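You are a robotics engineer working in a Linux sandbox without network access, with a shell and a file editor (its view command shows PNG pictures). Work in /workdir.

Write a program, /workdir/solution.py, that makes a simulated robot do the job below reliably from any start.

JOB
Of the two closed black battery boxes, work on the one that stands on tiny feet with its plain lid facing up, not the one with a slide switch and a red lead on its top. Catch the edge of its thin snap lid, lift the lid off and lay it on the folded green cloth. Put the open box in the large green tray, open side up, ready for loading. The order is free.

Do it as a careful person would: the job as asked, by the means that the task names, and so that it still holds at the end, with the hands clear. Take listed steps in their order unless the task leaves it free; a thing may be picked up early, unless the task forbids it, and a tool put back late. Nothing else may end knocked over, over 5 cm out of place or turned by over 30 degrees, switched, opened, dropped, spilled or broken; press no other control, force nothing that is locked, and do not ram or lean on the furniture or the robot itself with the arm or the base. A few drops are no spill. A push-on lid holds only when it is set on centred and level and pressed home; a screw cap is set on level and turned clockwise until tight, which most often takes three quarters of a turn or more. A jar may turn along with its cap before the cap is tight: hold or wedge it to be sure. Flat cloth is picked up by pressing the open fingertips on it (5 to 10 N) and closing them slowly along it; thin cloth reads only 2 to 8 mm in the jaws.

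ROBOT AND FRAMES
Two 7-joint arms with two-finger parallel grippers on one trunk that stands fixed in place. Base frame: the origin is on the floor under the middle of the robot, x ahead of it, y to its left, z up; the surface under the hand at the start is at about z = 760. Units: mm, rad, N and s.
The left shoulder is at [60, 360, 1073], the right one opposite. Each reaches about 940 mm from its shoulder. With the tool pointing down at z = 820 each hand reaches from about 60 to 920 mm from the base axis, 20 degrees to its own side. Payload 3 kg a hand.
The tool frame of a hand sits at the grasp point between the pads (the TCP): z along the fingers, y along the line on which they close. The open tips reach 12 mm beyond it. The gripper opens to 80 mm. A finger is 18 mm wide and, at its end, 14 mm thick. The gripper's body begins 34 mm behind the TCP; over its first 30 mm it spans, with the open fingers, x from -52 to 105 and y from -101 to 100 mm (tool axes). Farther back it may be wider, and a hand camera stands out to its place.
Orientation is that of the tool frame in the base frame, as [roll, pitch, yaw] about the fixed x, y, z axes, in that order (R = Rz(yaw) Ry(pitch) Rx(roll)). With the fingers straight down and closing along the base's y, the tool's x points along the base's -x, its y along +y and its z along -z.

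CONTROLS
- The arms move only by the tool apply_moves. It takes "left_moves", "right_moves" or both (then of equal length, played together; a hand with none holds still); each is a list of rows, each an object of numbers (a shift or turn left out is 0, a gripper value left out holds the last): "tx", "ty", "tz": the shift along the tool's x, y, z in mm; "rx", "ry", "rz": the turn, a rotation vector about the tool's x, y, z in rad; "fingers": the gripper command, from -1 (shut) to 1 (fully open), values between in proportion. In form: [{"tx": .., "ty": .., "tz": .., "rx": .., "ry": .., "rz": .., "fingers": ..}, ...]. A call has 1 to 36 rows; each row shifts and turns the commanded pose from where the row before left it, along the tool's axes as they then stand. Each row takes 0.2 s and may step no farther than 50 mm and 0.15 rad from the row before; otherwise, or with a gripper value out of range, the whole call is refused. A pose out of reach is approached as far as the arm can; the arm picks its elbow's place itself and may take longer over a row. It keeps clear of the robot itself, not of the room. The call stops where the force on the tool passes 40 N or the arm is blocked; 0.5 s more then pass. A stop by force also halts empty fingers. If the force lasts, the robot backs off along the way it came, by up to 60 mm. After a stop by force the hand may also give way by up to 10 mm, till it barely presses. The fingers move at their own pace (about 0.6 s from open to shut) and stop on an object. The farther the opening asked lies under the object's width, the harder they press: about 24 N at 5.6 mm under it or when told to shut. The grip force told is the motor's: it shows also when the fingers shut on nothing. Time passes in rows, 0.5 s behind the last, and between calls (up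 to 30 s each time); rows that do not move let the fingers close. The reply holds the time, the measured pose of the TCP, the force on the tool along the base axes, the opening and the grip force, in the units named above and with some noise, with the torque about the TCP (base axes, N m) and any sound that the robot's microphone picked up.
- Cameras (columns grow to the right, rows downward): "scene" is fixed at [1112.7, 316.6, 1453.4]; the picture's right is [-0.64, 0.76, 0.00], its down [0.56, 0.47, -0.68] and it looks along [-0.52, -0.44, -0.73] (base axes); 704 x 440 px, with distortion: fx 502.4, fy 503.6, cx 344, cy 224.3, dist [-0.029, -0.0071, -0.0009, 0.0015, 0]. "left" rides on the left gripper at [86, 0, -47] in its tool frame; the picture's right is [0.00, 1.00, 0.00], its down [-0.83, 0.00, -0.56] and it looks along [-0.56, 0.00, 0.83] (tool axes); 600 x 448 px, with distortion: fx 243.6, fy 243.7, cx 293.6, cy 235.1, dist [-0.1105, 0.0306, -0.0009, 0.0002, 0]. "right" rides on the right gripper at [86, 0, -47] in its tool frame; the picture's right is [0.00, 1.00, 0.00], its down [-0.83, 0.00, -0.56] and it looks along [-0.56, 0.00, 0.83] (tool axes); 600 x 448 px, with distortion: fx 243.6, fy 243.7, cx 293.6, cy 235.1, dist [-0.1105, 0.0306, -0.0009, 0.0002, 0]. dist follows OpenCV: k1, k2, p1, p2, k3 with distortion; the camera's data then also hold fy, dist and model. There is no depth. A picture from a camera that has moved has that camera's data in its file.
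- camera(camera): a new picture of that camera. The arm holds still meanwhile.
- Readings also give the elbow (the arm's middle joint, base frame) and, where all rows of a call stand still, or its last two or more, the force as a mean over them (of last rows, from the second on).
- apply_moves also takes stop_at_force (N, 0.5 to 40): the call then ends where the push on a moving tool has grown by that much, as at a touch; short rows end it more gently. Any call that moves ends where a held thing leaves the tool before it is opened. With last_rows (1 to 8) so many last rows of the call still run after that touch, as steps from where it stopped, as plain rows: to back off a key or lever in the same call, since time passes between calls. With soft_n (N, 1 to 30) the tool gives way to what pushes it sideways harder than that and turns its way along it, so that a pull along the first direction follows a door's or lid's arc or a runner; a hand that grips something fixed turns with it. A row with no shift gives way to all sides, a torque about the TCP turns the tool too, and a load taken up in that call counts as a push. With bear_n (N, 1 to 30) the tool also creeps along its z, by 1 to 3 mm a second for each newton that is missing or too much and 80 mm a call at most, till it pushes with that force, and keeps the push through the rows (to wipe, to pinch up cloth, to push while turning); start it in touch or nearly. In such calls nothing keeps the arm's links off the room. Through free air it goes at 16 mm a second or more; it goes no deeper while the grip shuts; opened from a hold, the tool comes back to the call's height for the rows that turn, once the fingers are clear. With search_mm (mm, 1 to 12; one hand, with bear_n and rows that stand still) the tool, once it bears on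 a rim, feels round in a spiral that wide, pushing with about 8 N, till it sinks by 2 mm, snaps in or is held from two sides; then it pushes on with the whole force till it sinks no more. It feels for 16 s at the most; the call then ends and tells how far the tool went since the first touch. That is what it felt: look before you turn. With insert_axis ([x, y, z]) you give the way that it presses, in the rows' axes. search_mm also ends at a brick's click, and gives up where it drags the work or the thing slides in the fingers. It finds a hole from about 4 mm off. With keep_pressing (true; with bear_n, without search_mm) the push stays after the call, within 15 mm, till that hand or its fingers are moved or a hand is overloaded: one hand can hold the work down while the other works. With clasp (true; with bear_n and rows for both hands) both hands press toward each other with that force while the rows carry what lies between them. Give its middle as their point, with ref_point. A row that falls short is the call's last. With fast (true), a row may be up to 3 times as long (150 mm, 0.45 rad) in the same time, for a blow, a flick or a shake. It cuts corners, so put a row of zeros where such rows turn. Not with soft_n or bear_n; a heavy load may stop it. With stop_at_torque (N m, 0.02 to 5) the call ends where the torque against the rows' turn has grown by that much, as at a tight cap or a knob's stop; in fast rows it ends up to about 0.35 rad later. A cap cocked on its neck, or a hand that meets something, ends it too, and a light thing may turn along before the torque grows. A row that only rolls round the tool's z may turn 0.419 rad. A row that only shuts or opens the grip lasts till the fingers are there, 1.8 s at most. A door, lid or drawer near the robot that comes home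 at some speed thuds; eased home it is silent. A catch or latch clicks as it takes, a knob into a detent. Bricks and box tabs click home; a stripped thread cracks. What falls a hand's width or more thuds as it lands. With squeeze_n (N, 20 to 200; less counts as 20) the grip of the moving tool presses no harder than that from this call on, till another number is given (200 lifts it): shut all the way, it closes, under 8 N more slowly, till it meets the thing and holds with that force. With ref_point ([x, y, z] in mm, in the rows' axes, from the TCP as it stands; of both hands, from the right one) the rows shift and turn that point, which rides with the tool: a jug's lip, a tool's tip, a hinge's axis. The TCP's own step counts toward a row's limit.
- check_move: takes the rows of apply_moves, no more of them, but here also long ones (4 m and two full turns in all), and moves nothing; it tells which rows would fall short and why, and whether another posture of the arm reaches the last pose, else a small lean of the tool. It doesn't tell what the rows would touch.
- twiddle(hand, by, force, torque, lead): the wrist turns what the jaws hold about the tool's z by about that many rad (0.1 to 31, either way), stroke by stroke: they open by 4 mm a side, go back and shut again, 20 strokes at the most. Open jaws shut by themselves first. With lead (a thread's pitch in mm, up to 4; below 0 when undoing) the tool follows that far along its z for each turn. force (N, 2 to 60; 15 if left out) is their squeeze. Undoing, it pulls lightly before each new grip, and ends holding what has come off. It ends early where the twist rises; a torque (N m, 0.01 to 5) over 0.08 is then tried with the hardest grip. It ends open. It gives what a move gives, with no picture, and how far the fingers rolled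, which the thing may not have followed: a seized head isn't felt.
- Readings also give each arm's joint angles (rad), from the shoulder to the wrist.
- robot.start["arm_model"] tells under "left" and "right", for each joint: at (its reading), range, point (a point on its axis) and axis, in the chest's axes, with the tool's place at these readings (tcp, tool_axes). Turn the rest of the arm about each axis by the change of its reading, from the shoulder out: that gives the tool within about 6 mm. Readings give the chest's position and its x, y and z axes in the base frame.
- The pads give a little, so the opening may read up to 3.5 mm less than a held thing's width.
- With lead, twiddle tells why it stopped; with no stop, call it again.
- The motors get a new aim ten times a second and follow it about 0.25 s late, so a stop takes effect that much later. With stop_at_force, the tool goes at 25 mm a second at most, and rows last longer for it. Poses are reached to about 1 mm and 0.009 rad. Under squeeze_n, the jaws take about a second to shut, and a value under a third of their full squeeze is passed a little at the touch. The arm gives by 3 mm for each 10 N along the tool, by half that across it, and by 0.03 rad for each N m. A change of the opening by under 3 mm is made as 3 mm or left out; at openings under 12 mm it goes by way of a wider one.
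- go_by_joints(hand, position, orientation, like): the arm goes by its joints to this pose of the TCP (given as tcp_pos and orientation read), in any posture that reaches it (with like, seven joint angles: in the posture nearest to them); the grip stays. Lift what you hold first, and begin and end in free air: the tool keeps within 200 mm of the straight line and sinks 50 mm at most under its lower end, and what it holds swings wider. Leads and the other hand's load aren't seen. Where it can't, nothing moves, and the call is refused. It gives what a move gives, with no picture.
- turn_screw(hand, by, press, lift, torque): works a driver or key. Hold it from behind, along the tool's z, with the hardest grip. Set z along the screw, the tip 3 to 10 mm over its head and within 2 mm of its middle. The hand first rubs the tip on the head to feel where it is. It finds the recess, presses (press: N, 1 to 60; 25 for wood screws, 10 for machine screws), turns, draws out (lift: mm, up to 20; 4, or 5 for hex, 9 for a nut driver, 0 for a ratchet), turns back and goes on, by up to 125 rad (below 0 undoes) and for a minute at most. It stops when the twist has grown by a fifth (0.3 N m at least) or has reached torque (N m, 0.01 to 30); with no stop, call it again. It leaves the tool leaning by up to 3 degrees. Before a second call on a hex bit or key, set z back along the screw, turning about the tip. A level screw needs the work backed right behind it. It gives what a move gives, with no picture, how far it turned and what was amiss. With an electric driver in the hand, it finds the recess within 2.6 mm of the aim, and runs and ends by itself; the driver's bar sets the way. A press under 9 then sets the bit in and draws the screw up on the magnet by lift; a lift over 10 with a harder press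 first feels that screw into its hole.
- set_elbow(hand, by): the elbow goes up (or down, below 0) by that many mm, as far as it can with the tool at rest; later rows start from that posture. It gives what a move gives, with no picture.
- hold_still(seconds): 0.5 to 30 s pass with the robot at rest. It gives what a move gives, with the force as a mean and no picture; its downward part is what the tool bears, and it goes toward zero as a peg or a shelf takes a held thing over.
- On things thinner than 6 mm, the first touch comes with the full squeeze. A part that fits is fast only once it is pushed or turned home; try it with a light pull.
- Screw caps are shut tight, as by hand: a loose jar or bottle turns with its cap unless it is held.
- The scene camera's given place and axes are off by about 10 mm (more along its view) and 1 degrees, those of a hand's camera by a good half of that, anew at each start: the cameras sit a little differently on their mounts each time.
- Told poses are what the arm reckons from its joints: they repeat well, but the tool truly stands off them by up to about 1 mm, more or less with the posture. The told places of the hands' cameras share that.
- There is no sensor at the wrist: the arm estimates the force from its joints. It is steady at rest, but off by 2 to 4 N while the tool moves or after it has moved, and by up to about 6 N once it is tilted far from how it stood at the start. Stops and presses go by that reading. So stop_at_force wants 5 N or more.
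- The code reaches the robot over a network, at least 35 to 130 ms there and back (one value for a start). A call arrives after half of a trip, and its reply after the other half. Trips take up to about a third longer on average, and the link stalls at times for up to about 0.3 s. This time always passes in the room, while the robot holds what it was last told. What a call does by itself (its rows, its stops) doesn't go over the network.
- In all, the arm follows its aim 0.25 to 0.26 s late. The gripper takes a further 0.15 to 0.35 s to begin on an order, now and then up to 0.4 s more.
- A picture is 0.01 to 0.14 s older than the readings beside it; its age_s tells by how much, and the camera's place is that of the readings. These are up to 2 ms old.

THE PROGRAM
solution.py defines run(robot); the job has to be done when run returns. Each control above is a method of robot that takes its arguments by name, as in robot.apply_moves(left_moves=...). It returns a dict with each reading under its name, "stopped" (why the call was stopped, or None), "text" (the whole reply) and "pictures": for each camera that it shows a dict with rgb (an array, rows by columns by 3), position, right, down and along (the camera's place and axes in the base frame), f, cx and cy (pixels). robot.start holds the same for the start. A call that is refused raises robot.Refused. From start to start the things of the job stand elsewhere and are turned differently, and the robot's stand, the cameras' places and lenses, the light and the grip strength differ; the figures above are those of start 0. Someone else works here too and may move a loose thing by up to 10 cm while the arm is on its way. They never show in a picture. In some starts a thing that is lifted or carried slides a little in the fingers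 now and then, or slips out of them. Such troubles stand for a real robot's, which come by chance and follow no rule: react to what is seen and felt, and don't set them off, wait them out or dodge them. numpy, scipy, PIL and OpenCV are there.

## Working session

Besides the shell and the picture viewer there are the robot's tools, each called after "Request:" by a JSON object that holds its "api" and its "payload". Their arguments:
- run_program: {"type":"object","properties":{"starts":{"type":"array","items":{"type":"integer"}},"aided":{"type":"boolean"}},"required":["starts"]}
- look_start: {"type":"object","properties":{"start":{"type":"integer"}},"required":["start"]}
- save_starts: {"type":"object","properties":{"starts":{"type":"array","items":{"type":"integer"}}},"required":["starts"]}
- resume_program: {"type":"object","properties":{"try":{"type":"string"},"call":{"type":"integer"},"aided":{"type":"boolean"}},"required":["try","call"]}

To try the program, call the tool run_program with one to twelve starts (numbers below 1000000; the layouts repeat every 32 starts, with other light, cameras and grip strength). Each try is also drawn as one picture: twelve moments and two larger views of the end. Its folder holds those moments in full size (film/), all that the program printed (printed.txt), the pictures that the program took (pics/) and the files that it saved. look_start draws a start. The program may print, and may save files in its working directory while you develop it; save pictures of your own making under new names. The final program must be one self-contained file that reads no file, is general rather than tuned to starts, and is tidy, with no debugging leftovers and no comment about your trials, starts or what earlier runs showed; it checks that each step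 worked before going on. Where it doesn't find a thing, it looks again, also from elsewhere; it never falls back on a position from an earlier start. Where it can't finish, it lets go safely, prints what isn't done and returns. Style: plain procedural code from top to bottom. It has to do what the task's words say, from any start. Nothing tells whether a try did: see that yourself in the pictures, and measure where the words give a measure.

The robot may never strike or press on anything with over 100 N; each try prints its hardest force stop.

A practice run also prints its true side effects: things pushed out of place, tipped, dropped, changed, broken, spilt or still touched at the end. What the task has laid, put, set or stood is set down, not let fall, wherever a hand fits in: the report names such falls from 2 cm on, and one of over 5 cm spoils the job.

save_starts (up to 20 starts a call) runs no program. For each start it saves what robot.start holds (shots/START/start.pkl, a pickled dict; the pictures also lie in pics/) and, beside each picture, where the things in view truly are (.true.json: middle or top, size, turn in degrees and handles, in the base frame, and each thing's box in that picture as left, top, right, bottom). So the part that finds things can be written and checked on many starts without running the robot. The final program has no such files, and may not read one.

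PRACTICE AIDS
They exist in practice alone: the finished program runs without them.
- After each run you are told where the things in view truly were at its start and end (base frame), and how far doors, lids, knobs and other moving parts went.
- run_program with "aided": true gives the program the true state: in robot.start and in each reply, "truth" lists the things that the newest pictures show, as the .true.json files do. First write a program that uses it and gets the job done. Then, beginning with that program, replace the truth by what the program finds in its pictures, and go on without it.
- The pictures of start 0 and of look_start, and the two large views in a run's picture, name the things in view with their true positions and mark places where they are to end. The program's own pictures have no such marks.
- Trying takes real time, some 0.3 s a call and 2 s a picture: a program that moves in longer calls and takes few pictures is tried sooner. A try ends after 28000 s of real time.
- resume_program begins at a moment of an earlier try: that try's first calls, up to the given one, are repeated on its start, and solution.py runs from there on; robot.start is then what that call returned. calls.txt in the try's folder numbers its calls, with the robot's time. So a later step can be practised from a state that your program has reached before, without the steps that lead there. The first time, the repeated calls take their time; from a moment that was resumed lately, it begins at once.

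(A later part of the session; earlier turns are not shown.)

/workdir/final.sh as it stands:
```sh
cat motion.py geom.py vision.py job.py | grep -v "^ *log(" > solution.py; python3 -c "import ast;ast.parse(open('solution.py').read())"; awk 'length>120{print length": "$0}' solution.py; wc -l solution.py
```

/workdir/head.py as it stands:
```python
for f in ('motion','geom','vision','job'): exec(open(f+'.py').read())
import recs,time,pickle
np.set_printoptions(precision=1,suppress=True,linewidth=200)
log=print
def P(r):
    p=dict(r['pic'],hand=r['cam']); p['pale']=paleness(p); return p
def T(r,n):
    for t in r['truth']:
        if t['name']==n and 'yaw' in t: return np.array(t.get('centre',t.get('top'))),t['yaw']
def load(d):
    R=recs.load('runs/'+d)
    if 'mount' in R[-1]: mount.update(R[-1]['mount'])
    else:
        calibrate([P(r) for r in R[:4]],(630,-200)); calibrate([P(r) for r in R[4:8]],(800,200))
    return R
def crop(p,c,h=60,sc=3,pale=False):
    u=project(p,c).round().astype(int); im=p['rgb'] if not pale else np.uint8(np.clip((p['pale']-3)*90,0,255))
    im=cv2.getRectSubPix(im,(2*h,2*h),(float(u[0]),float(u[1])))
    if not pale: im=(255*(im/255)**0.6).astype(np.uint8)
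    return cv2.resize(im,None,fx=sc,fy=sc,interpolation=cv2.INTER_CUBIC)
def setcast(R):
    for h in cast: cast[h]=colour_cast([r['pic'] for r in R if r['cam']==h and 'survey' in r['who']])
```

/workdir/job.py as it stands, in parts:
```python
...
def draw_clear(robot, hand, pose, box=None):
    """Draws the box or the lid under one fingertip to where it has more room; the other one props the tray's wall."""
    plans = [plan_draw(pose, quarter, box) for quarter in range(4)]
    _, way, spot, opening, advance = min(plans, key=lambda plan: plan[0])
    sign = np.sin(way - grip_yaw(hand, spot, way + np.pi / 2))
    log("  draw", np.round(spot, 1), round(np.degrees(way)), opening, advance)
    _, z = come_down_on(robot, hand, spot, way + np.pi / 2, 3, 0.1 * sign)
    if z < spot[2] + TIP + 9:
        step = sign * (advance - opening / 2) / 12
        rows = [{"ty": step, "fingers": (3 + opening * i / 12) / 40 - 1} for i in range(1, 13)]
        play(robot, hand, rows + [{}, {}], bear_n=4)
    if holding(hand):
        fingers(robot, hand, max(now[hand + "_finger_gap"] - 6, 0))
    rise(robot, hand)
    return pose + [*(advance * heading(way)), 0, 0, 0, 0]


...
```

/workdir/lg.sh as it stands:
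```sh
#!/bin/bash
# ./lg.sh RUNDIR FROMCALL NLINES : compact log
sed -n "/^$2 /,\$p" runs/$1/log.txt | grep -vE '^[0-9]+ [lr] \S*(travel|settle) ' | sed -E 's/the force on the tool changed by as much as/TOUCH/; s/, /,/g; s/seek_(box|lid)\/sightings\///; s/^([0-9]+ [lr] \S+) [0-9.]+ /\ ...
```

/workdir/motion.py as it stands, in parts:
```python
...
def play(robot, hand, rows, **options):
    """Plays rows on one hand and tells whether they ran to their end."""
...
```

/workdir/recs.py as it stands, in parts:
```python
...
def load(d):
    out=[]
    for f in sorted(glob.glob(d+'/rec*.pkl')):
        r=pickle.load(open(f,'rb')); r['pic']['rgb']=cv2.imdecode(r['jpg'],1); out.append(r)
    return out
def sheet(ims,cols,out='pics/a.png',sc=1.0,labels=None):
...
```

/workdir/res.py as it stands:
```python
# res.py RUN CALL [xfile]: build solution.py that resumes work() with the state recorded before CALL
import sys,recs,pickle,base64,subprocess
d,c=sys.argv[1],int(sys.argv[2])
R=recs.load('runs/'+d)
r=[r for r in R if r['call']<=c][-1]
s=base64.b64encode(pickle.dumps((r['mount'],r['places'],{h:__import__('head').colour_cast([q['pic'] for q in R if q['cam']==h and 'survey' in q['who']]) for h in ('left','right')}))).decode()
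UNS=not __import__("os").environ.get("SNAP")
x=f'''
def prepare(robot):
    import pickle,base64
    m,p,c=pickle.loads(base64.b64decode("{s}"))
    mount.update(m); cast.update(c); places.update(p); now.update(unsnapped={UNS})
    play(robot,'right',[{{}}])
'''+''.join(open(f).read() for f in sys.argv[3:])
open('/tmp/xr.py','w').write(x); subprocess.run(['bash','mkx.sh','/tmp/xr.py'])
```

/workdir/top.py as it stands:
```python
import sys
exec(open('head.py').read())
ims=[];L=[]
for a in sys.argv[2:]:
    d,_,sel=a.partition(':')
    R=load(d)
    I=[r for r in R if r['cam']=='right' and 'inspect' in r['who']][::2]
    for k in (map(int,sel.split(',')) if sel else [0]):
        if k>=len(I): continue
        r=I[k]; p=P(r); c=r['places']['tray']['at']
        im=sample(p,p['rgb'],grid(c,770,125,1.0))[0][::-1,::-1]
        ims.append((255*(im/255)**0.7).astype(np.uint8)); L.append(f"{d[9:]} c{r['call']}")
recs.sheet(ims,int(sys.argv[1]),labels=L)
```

View /workdir/pics/a.png

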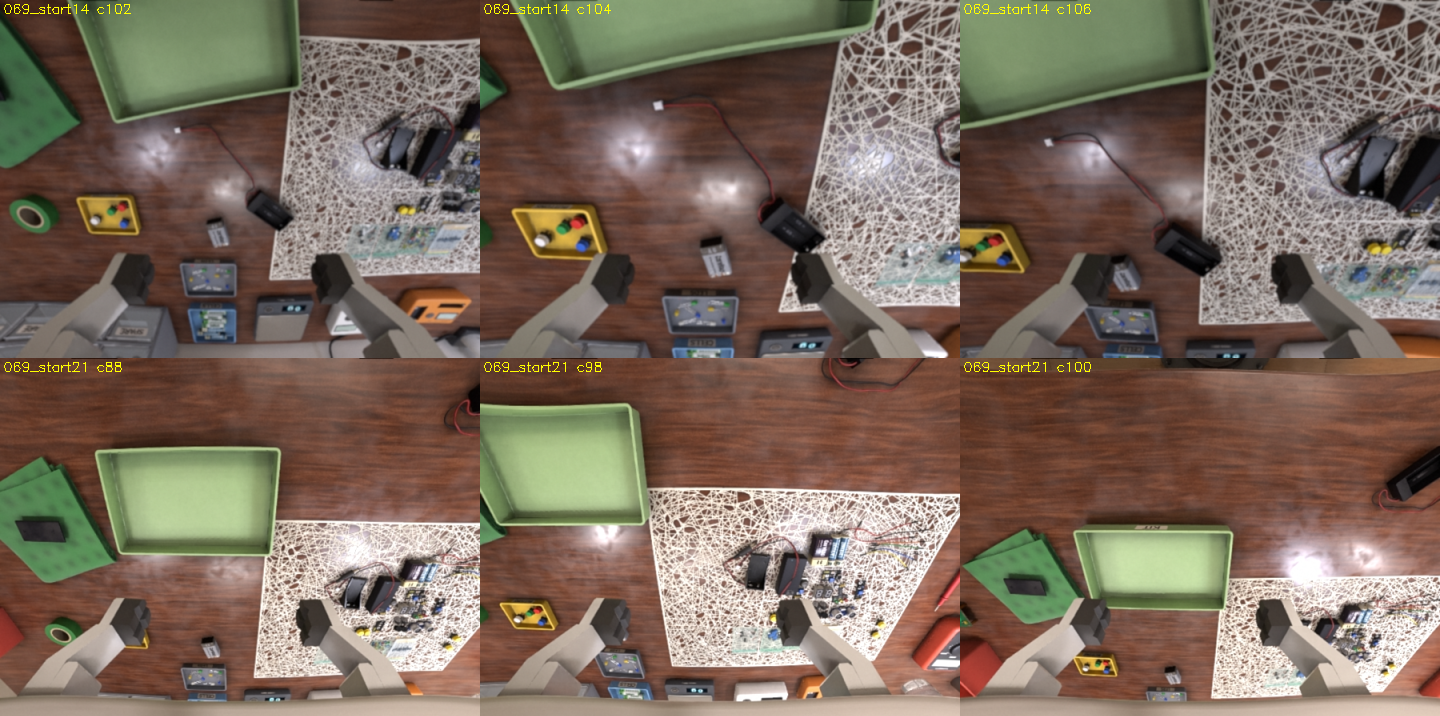

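```bash
cd /workdir && for s in 10 22; do echo == $s; grep -nE "thing|RES|draw |plan|flank|picked|N on|40 N|force" runs/069_start$s/log.txt | grep -v "changed by as much" | grep -vE "thing (plain|underside) \[ *(69|54)[0-9]\.[0-9]* +-(40|34)" | sed -E 's/, /,/g; s/ +/ /g' | cut -c1-150 | head -42; done
```

```text
== 10
23: thing plain [865.5 122.7 776.2] [176.2 -0.1 0.4] 0.99 0.03 0.032 0.09 -0.07
53: thing plain [ 627.6 -186.9 779.6] [158.9 -0.5 -1.1] 1.0 0.02 0.032 0.13 -0.08
60: thing plain [ 627.9 -186.8 779. ] [159. -0.5 -0.9] 1.0 0.03 0.034 0.11 -0.08
71:RES tossed [('box',[579.0,-319.0,773.0],-121.0,23),('box lid',[583.0,-290.0,779.0],39.0,164)]
82: thing plain [ 584. -290.5 779.4] [130.6 -7.9 -20.7] 0.94 0.04 0.028 0.17 -0.13
98: thing plain [ 591. -284.7 765.5] [149.1 -3.1 5.5] 0.89 0.03 0.024 0.08 -0.09
99: thing hollow [ 580.1 -320.2 778. ] [149.4 1. -1.9] 0.66 0.1 0.276 0.29 -0.08
106: thing plain [ 592.1 -285.5 759.3] [149.3 -1.9 -11.1] 0.91 0.03 0.022 0.1 -0.1
107: thing hollow [ 579.5 -318.5 778.7] [149.4 0.6 6.9] 0.79 0.11 0.271 0.39 -0.08
110: plan -6.6 [ 588. -292.2 757.7] 239 68
111: draw [ 584.1 -285. 759.3] 356 0 35
122: thing plain [ 614. -286.4 761.9] [150.7 -1.7 -2.9] 0.99 0.02 0.021 0.08 -0.09
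123: thing hollow [ 579.1 -319.2 776.5] [149.2 0.2 -3.7] 0.82 0.07 0.265 0.3 -0.08
130: thing plain [ 614.2 -286.4 762.5] [150.1 -1.8 0.5] 0.95 0.04 0.034 0.12 -0.09
133: plan -26.7 [ 614.2 -286.4 762.5] -30 32
134: draw [ 606.2 -285.8 762.5] 356 0 35
138:115 r pick_lid/draw_clear 221.0 [614.7,-286.3,775.5] [3.049,-0.002,-1.646] [-0.5,0.7,-0.5] g 1.2 0.3 the force on the tool passed its limit at 40
144: thing plain [ 616.2 -286.3 762.2] [150.8 -1.6 -2.7] 1.0 0.02 0.02 0.07 -0.1
145: thing hollow [ 579.4 -319.4 776.8] [149.4 0.3 -3.8] 0.8 0.09 0.261 0.31 -0.08
152: thing plain [ 616.2 -286. 762.1] [150.2 -0.9 0.6] 0.93 0.05 0.031 0.08 -0.08
155: plan -27.2 [ 616.2 -286. 762.1] -30 32
156: draw [ 608.2 -285.4 762.1] 356 0 35
160:132 r pick_lid/draw_clear 257.3 [614.2,-286.1,775.6] [3.046,-0.002,-1.643] [0.2,0.5,1.2] g 1.9 0.0 the force on the tool passed its limit at 40
166: thing hollow [ 579.5 -319.2 777.2] [149.1 0.8 -2.7] 0.77 0.1 0.264 0.3 -0.07
173: thing plain [ 619. -286.4 762.7] [150.1 -1.1 0.1] 0.91 0.04 0.027 0.08 -0.08
176: plan -13.8 [ 615. -293.3 762.7] 240 68
177: draw [ 611.1 -285.5 762.7] 354 0 35
181:149 r pick_lid/draw_clear 293.6 [622.6,-285.3,775.4] [3.047,0.0,-1.672] [-0.6,-0.3,0.0] g 0.0 0.2 the force on the tool passed its limit at 40
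187: thing hollow [ 579.5 -319.2 776.5] [149.1 0.2 -3.1] 0.8 0.12 0.278 0.3 -0.08
194: thing plain [ 624. -286.4 762.8] [150.3 -2. 0. ] 0.91 0.04 0.031 0.08 -0.08
197: plan -26.1 [ 624. -286.4 762.8] -30 32
198: draw [ 616. -285.8 762.8] 356 0 35
208: thing hollow [ 579.2 -319.3 776.6] [149. 0.1 -2.8] 0.78 0.1 0.265 0.32 -0.07
215: thing plain [ 644.9 -287.5 762.1] [151.4 -1.7 0.4] 0.96 0.04 0.031 0.08 -0.09
218: plan -15.0 [ 641.1 -294.5 762.1] 241 68
219: draw [ 644.3 -295.5 762.1] 446 0 35
229: thing hollow [ 579.2 -319.2 776.5] [149.1 0.2 -2.9] 0.81 0.09 0.267 0.29 -0.08
236: thing plain [ 648.2 -265.9 763. ] [155.7 -1.9 0.6] 0.97 0.02 0.02 0.08 -0.09
239: plan -1.2 [ 644.9 -273.1 763.1] 246 68
244: picked -2.8 66.6
256: thing hollow [ 579.2 -319. 776.6] [149. 0.5 -2.9] 0.78 0.1 0.272 0.33 -0.08
291: thing hollow [ 632.9 -159.2 779.1] [157.8 -0.9 -0.8] 0.8 0.09 0.262 0.4 -0.07
== 22
23: thing plain [762.1 172.3 776.9] [175.6 -0.1 0.5] 0.98 0.03 0.034 0.1 -0.05
53: thing plain [543.4 -63. 780.7] [166.9 -0.4 0.2] 0.99 0.02 0.032 0.09 -0.07
141: thing plain [542. -67.3 774.5] [166.3 15.8 -6.3] 0.82 0.02 0.031 0.1 -0.06
142: thing hollow [591.7 -56.4 780.9] [187.2 -0.9 -0.6] 0.78 0.08 0.305 0.14 -0.06
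149: thing hollow [592.1 -56.2 780.4] [ 7.5 -0.5 0.4] 0.76 0.08 0.318 0.12 -0.06
156: thing plain [542.2 -67.6 774.1] [165.9 16.3 -7.8] 0.81 0.02 0.031 0.1 -0.06
157: thing hollow [580.3 -57.7 780.3] [186.7 1.1 -1.4] 0.65 0.07 0.267 0.76 -0.06
160: plan 2.9 [537.7 -66.5 772.8] -12 32
165: picked -5.3 32.2
166:143 r pick_lid 240.4 [536.9,-66.1,803.9] [3.14,0.002,2.934] [0.8,0.4,-0.3] g 26.5 0.1 the held thing left the tool; the commanded 
173: thing hollow [592.6 -57.1 780.2] [187.3 0.2 -4.8] 0.67 0.06 0.297 0.13 -0.05
180: thing plain [541.6 -67.6 774.4] [166.4 14.6 -8.6] 0.83 0.02 0.034 0.1 -0.06
181: thing hollow [580.5 -57.9 780.8] [185.6 0.1 -0.8] 0.67 0.07 0.28 0.75 -0.06
184: plan 2.7 [537.1 -66.5 773.2] -11 32
189: picked -6.8 32.0
201: thing hollow [593. -56.5 779.9] [7.5 0.7 1.2] 0.8 0.07 0.306 0.33 -0.05
208:178 r lay_lid/toss 307.4 [611.6,-54.1,870.0] [3.14,0.002,-3.018] [-1.2,-1.2,-0.6] g 0.0 21.1 the held thing left the tool; the commanded 
212:RES tossed [('box',[662.0,-46.0,771.0],153.0,180)]
223: thing underside [661.1 -46.8 776.2] [62.9 -0.8 -4.1] 0.82 0.64 0.069 0.43 -0.09
230: thing plain [ 543.4 -350.1 780.6] [168.1 -1. -0.3] 1.0 0.03 0.038 0.13 -0.05
233: draw [669.1 -46.5 776.2] 182 36.96037226224968 35.0
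244: thing underside [631.4 -47.3 775.8] [58.2 -1.1 -3.2] 0.89 0.63 0.072 0.35 -0.09
251: thing plain [ 543.2 -350. 780.9] [168.1 -1.2 0. ] 0.99 0.03 0.039 0.13 -0.05
254: draw [639.4 -47.1 775.8] 182 63.655880503947316 35.0
265: thing underside [600.1 -47.6 776.2] [52.6 -0.7 -3. ] 0.9 0.64 0.069 0.35 -0.09
272: thing plain [ 543.3 -350.1 781.3] [168.2 -1.4 0. ] 0.99 0.03 0.044 0.12 -0.05
275: draw [608.1 -47.3 776.2] 182 75 18.020954070540306
286: thing underside [583.6 -48.1 776. ] [50.8 -0.7 -3.7] 0.91 0.68 0.07 0.32 -0.09
293: thing plain [ 543.2 -350.1 780.9] [168.2 -1.1 -0.5] 1.0 0.03 0.04 0.13 -0.05
296: draw [583.3 -40.1 776. ] 272 49.39947512066222 35.0
301:258 r move_box/grip_box/draw_clear 462.2 [583.2,-43.2,792.7] [3.044,0.005,-3.103] [0.4,0.4,2.3] g 27.2 0.1 the force on the tool passed its limit 
307: thing underside [584.6 -60.6 776.3] [51.6 -0.3 -1.3] 0.91 0.68 0.075 0.38 -0.09
314: thing plain [ 543.3 -350.1 780.7] [168.1 -1. -0.3] 1.0 0.03 0.039 0.13 -0.05
358: thing hollow [537.4 -63.8 779. ] [165.9 -0.4 -0.7] 0.93 0.09 0.332 0.26 -0.06
365: thing plain [ 543.2 -350.1 780.9] [168.3 -1.4 -0.3] 0.98 0.03 0.045 0.12 -0.05
```

```bash
cd /workdir && sed -n 54,141p runs/069_start22/log.txt | grep -E "pinch|lift |heard|PIC|hover" | sed -E 's/, /,/g; s/ +/ /g; s/\(.box lid.,/(lid/; s/\(.box.,/(box/' | cut -c1-150
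```

```text
48 PIC 18 r view (box[543,-62,771],-103,0) (lid[544,-62,781],-103,0)
49 r lift_lid/lift_lid/hover/travel 90.8 [543.5,-62.9,848.2] [3.136,0.0,2.915] [-0.9,0.1,1.3] g 41.9 0.1 
50 PIC 19 r lift_lid/lift_lid/hover (box[543,-62,771],-103,0) (lid[544,-62,781],-103,0)
 hover [544.4 -63.3 780.8] [167.1 -0.4 0.2] 0.98
52 r lift_lid/lift_lid/feel_top 97.0 [544.0,-62.8,794.5] [-3.14,0.0,2.915] [0.3,-0.7,1.0] g 14.9 0.0 the force on the tool changed by as much as heard
 pinch 794.3 2.1 1.7 31.9 False
 pinch 794.3 1.9 1.8 31.9 False
 pinch 794.3 2.3 2.6 31.9 False
 pinch 794.3 1.6 1.4 31.9 False
 pinch 794.3 2.7 2.7 31.9 False
107 r lift_lid/lift_lid/fingers 168.2 [544.3,-62.8,791.4] [-3.138,0.0,2.913] [0.2,0.8,1.7] g 31.9 27.1 heard: pop
 pinch 794.3 3.1 2.9 31.9 True
108 PIC 20 r lift_lid/lift_lid (box[544,-63,771],-103,0) (lid[544,-63,782],-103,0)
111 PIC 21 r lift_lid/lift_lid (box[544,-64,810],-103,0) (lid[544,-63,821],-103,0)
 lift 68 -1 31.9
 pinch 794.3 1.3 1.3 0.0 True
122 PIC 22 r seek_box/sightings/inspect (box[593,-55,771],-83,2) (lid[542,-67,775],-101,18)
124 PIC 23 r seek_box/sightings/inspect (box[593,-55,771],-83,2) (lid[542,-67,775],-101,18)
```

```bash
cd /workdir && ./lg.sh 069_start22 106 22;  python3 recs.py 0.8 3 069_start22:20-22
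```

```text
107 r lift_lid/lift_lid/fingers [544.3,-62.8,791.4] [-3.138,0.0,2.913] [0.2,0.8,1.7] g 31.9 27.1 heard: pop
 pinch 794.3 3.1 2.9 31.9 True
108 r lift_lid/lift_lid (box[544,-63,771],-103,0) (lid[544,-63,782],-103,0)
109 r lift_lid/lift_lid [544.1,-63.9,794.6] [3.136,0.002,2.922] [-0.3,0.4,1.2] g 31.9 26.9 
110 r lift_lid/lift_lid [544.2,-63.4,830.9] [-3.138,0.0,2.913] [-0.7,-0.4,0.7] g 31.9 27.0 
111 r lift_lid/lift_lid (box[544,-64,810],-103,0) (lid[544,-63,821],-103,0)
 lift 68 -1 31.9
112 r lift_lid/lift_lid [544.5,-62.7,791.4] [-3.14,0.002,2.913] [-0.9,-0.3,1.6] g 31.9 27.4 
113 r lift_lid/lift_lid/fingers [544.7,-62.5,791.3] [3.138,-0.004,2.915] [-1.0,-0.6,1.4] g 41.9 0.1 
118 r lift_lid/lift_lid/fingers [544.0,-63.1,793.0] [3.138,-0.004,2.923] [0.1,-0.5,1.3] g 0.0 21.2 
 pinch 794.3 1.3 1.3 0.0 True
119 r lift_lid/lift_lid/let_go/fingers [544.0,-63.1,793.0] [3.138,-0.004,2.923] [-0.1,-0.4,1.2] g 10.1 0.0 
120 r lift_lid/lift_lid/let_go/rise [544.3,-63.4,835.7] [3.138,-0.004,2.923] [0.6,0.6,0.6] g 10.1 0.0 
122 r inspect (box[593,-55,771],-83,2) (lid[542,-67,775],-101,18)
 thing plain [542. -67.3 774.5] [166.3 15.8 -6.3] 0.82 0.02 0.031 0.1 -0.06
 thing hollow [591.7 -56.4 780.9] [187.2 -0.9 -0.6] 0.78 0.08 0.305 0.14 -0.06
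126 r view (box[593,-55,771],-83,2) (lid[542,-67,775],-101,18)
128 r inspect (box[593,-55,771],-83,2) (lid[542,-67,775],-101,18)
 thing hollow [592.1 -56.2 780.4] [ 7.5 -0.5 0.4] 0.76 0.08 0.318 0.12 -0.06
132 r seek_lid/sightings (box[593,-55,771],-83,2) (lid[542,-67,775],-101,18)
134 r inspect (box[593,-55,771],-83,2) (lid[542,-67,775],-101,18)
 thing plain [542.2 -67.6 774.1] [165.9 16.3 -7.8] 0.81 0.02 0.031 0.1 -0.06
```

View /workdir/pics/a.png

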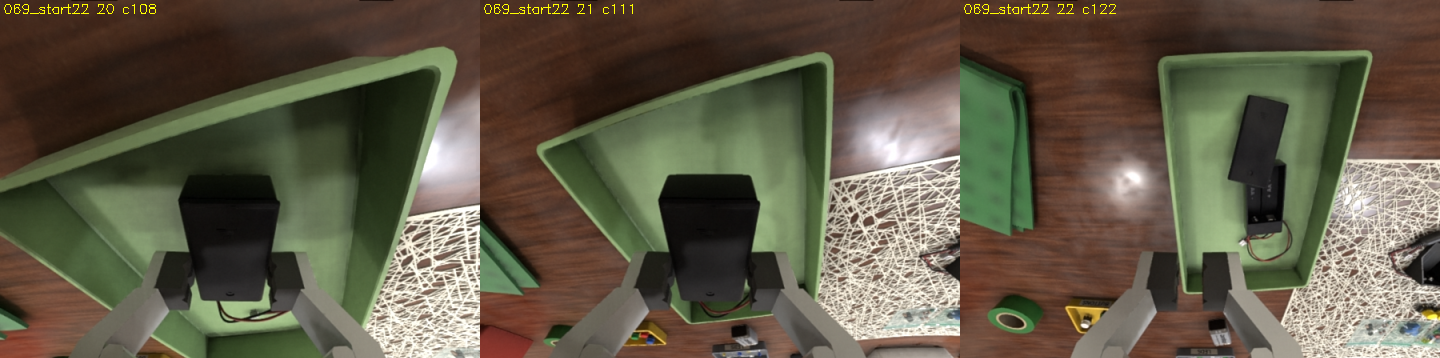

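```bash
cd /workdir && python3 - <<'EOF'
s=open('job.py').read()
a='play(robot, hand, rows + [{}, {}], bear_n=4)'
assert s.count(a)==1
open('job.py','w').write(s.replace(a,'play(robot, hand, rows + [{}, {}], bear_n=4, stop_at_force=20)'))
EOF
./lg.sh 069_start10 108 14; python3 res.py 069_start10 111
```

```text
109 r inspect (box[578,-319,770],-121,4) (lid[613,-286,761],60,180)
 thing plain [ 614.2 -286.4 762.5] [150.1 -1.8 0.5] 0.95 0.04 0.034 0.12 -0.09
111 r view (box[578,-319,770],-121,4) (lid[613,-286,761],60,180)
 plan -26.7 [ 614.2 -286.4 762.5] -30 32
 draw [ 606.2 -285.8 762.5] 356 0 35
113 r pick_lid/draw_clear/come_down_on/lower [606.7,-285.7,784.4] [3.044,-0.002,-1.644] [1.0,0.6,-1.1] g 2.1 0.0 
114 r pick_lid/draw_clear/come_down_on/lower [607.0,-285.6,775.5] [3.045,-0.002,-1.644] [0.3,-0.1,0.2] g 1.9 0.1 TOUCH 
115 r pick_lid/draw_clear [614.7,-286.3,775.5] [3.049,-0.002,-1.646] [-0.5,0.7,-0.5] g 1.2 0.3 the force on the tool passed its limit at 40
116 r pick_lid/draw_clear/rise [614.5,-286.0,834.4] [3.047,-0.002,-1.646] [-1.0,0.9,-2.4] g 1.1 0.1 
120 r inspect (box[578,-319,770],-121,4) (lid[615,-286,761],60,180)
 thing plain [ 616.2 -286.3 762.2] [150.8 -1.6 -2.7] 1.0 0.02 0.02 0.07 -0.1
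 thing hollow [ 579.4 -319.4 776.8] [149.4 0.3 -3.8] 0.8 0.09 0.261 0.31 -0.08
122 r view (box[578,-319,770],-121,4) (lid[615,-286,761],60,180)
126 r inspect (box[578,-319,770],-121,4) (lid[615,-286,761],60,180)
```

Request:
{"api": "resume_program", "payload": {"try": "069_start10", "call": 111, "aided": true}}

```text
start 10: the program ran to its end; ended at 753 s after 302 calls; force stops 3, the hardest at 40 N; side effects: none; picture: runs/070_start10/film.png
truly, at the start (base frame, mm): footed battery box middle [864.0, 123.0, 770.0], turned -94.0 degrees; folded cleaning cloth middle [690.0, -407.0, 770.0], turned -75.0 degrees; kit tray top [674.0, -194.0, 762.0], turned -5.0 degrees; kit tray middle [674.0, -194.0, 774.0], turned -5.0 degrees; propeller middle [558.0, -566.0, 804.0], turned to 0.0 degrees (shut 0.0, open 360.0); motor module middle [550.0, -560.0, 780.0], turned -90.0 degrees; purple nine volt battery middle [747.0, 216.0, 769.0], turned -89.0 degrees; alkaline battery middle [748.0, 239.0, 768.0], turned 3.0 degrees; red jumper wire middle [715.0, 312.0, 762.0]; alkaline battery middle [748.0, 253.0, 768.0], turned 3.0 degrees; red battery lead middle [765.0, 152.0, 771.0]; barrel plug middle [750.0, 103.0, 766.0], turned 123.0 degrees; black battery lead middle [767.0, 154.0, 770.0]; lamp module middle [650.0, -560.0, 775.0], turned -90.0 degrees; red jumper wire middle [729.0, 314.0, 762.0]; black jumper wire middle [720.0, 353.0, 762.0]
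truly, at the end (base frame, mm): footed battery box middle [629.0, -164.0, 771.0], turned -113.0 degrees; folded cleaning cloth middle [690.0, -408.0, 770.0], turned -74.0 degrees; kit tray top [678.0, -174.0, 762.0], turned -9.0 degrees; propeller middle [558.0, -566.0, 804.0], turned to 0.0 degrees (shut 0.0, open 360.0); motor module middle [550.0, -560.0, 780.0], turned -90.0 degrees; lamp module middle [650.0, -560.0, 775.0], turned -90.0 degrees; red jumper wire middle [715.0, 312.0, 762.0]; black jumper wire middle [720.0, 353.0, 762.0]; red jumper wire middle [729.0, 314.0, 762.0]; footed battery box lid middle [696.0, -404.0, 781.0], turned 67.0 degrees; alkaline battery middle [748.0, 253.0, 768.0], turned 3.0 degrees; alkaline battery middle [748.0, 239.0, 768.0], turned 3.0 degrees; yellow jumper wire middle [761.0, 348.0, 762.0]; purple nine volt battery middle [747.0, 216.0, 769.0], turned -89.0 degrees; voltmeter module middle [750.0, -560.0, 771.0], turned -90.0 degrees; microphone board middle [797.0, 250.0, 766.0], turned -90.0 degrees
truly, parts that move: propeller turns from 0 (shut) to 360 (open) degrees: 0 at the start, 0 to 0 on the way, 0 at the end; red button cap slides from 0 (shut) to 0 (open) mm: -0 at the start, -0 to -0 on the way, -0 at the end; green button cap slides from 0 (shut) to 0 (open) mm: -0 at the start, -0 to -0 on the way, -0 at the end; blue button cap slides from 0 (shut) to 0 (open) mm: -0 at the start, -0 to -0 on the way, -0 at the end; yellow button cap slides from 0 (shut) to 0 (open) mm: -0 at the start, -0 to -0 on the way, -0 at the end; white button cap slides from 0 (shut) to 0 (open) mm: -0 at the start, -0 to -0 on the way, -0 at the end
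Done: the lid lies on the cloth
Done: the open box stands in the tray
```

```bash
cd /workdir && grep -E "draw_clear |  draw|plan" runs/070_start10/log.txt | sed -E 's/, /,/g; s/ +/ /g' | cut -c1-170; python3 top.py 3 069_start10:44 2>/dev/null; python3 - <<'EOF'
import recs
R=recs.load('runs/069_start10')
recs.sheet([r['pic']['rgb'] for r in R if r['call'] in (107,109,111)],3,sc=0.8)
EOF
```

```text
 plan -15.0 [ 609.7 -293.3 762.5] 240 68
 draw [ 605.7 -285.5 762.5] 354 0 35
17 r pick_lid/draw_clear 242.0 [639.5,-288.4,775.1] [3.047,0.0,-1.676] [-3.7,2.0,3.3] g 1.5 0.1 
 plan -14.1 [ 630.4 -294.7 763.5] 241 68
 draw [ 626.4 -287.2 763.4] 356 0 35
34 r pick_lid/draw_clear 274.5 [631.5,-287.5,775.2] [3.047,0.0,-1.64] [-0.7,-0.1,-0.8] g 0.0 0.1 the force on the tool passed its limit at 40
 plan -12.7 [ 632.9 -294.9 762.8] 240 68
 draw [ 628.9 -287.4 762.8] 356 0 35
51 r pick_lid/draw_clear 309.2 [663.7,-289.8,775.0] [3.046,-0.002,-1.644] [-2.8,0.3,2.7] g 1.5 0.0 
 plan -22.0 [ 652.6 -295.7 763. ] 241 68
 draw [ 664.4 -289.2 762.9] 176 0 35
68 r pick_lid/draw_clear 342.9 [630.9,-286.7,775.0] [-3.045,0.002,-1.644] [2.4,0.0,5.2] g 1.3 0.1 
 plan -6.5 [ 632.4 -295.9 762.5] 243 68
 draw [ 628. -288.3 762.7] 356 0 35
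85 r pick_lid/draw_clear 378.8 [632.2,-287.7,775.2] [3.04,-0.002,-1.641] [-1.5,0.3,0.4] g 1.9 0.0 the force on the tool passed its limit at 40
 plan -5.9 [ 635.1 -295.8 762.4] 243 68
 draw [ 630.8 -288.1 762.4] 356 0 35
102 r pick_lid/draw_clear 413.9 [638.4,-288.8,775.2] [3.046,-0.002,-1.642] [-0.6,0.0,0.3] g 1.5 0.1 the force on the tool passed its limit at 40
 plan -13.8 [ 638.1 -295.9 763. ] 243 68
 draw [ 633.8 -288.2 763. ] 356 0 35
119 r pick_lid/draw_clear 447.8 [667.8,-290.7,774.8] [3.047,-0.003,-1.633] [-2.3,0.0,5.1] g 2.1 0.2 
 plan -21.6 [ 659.5 -296.5 762.4] 243 68
 draw [ 671.1 -289.9 762.3] 176 0 35
136 r pick_lid/draw_clear 479.4 [638.3,-287.4,774.7] [-3.037,-0.004,-1.646] [2.8,-0.5,5.4] g 1.5 0.2 
 plan -6.3 [ 637.9 -296.1 762.6] 245 68
 draw [ 640.7 -296.8 762.7] 446 0 35
154 r pick_lid/draw_clear 514.6 [642.9,-262.5,774.9] [-3.042,-0.002,3.07] [0.3,-3.4,4.7] g 1.6 0.1 
 plan -0.8 [ 640.9 -273.2 763.5] 247 68
```

View /workdir/pics/a.png

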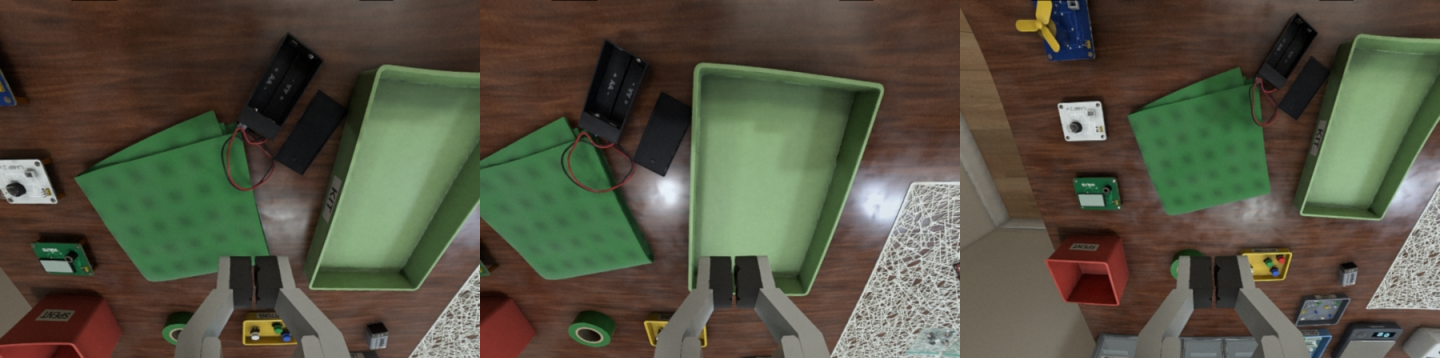

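```bash
cd /workdir && sed -i 's/bear_n=4, stop_at_force=20)/bear_n=4)/' job.py && cp job.py bak/job_v12.py && cp vision.py bak/vision_v12.py && bash final.sh && cp solution.py bak/final_v12.py && python3 -m pyflakes solution.py; grep -n "log(\|dbg\|truth" solution.py; wc -l solution.py
```

```text
1048 solution.py
190:    a, seen_a = sample(first, np.log(first["rgb"].mean(2, dtype=np.float32) + 8), points)
191:    b, seen_b = sample(second, np.log(second["rgb"].mean(2, dtype=np.float32) + 8), points)
240:    return cv2.split(np.log(cv2.GaussianBlur(pic["rgb"].astype(np.float32), (0, 0), 0.7) + 4) - cast[pic["hand"]])
245:    pixels = np.log(np.float32([pic["rgb"][:FINGER_ROW] for pic in pics]) + 4).reshape(-1, 3)
878:        unlike[way] = np.abs(np.log(np.maximum(marks[1:3], 0.01) / [0.08, 0.3])).sum()
1048 solution.py
python3.13: No module named pyflakes
```

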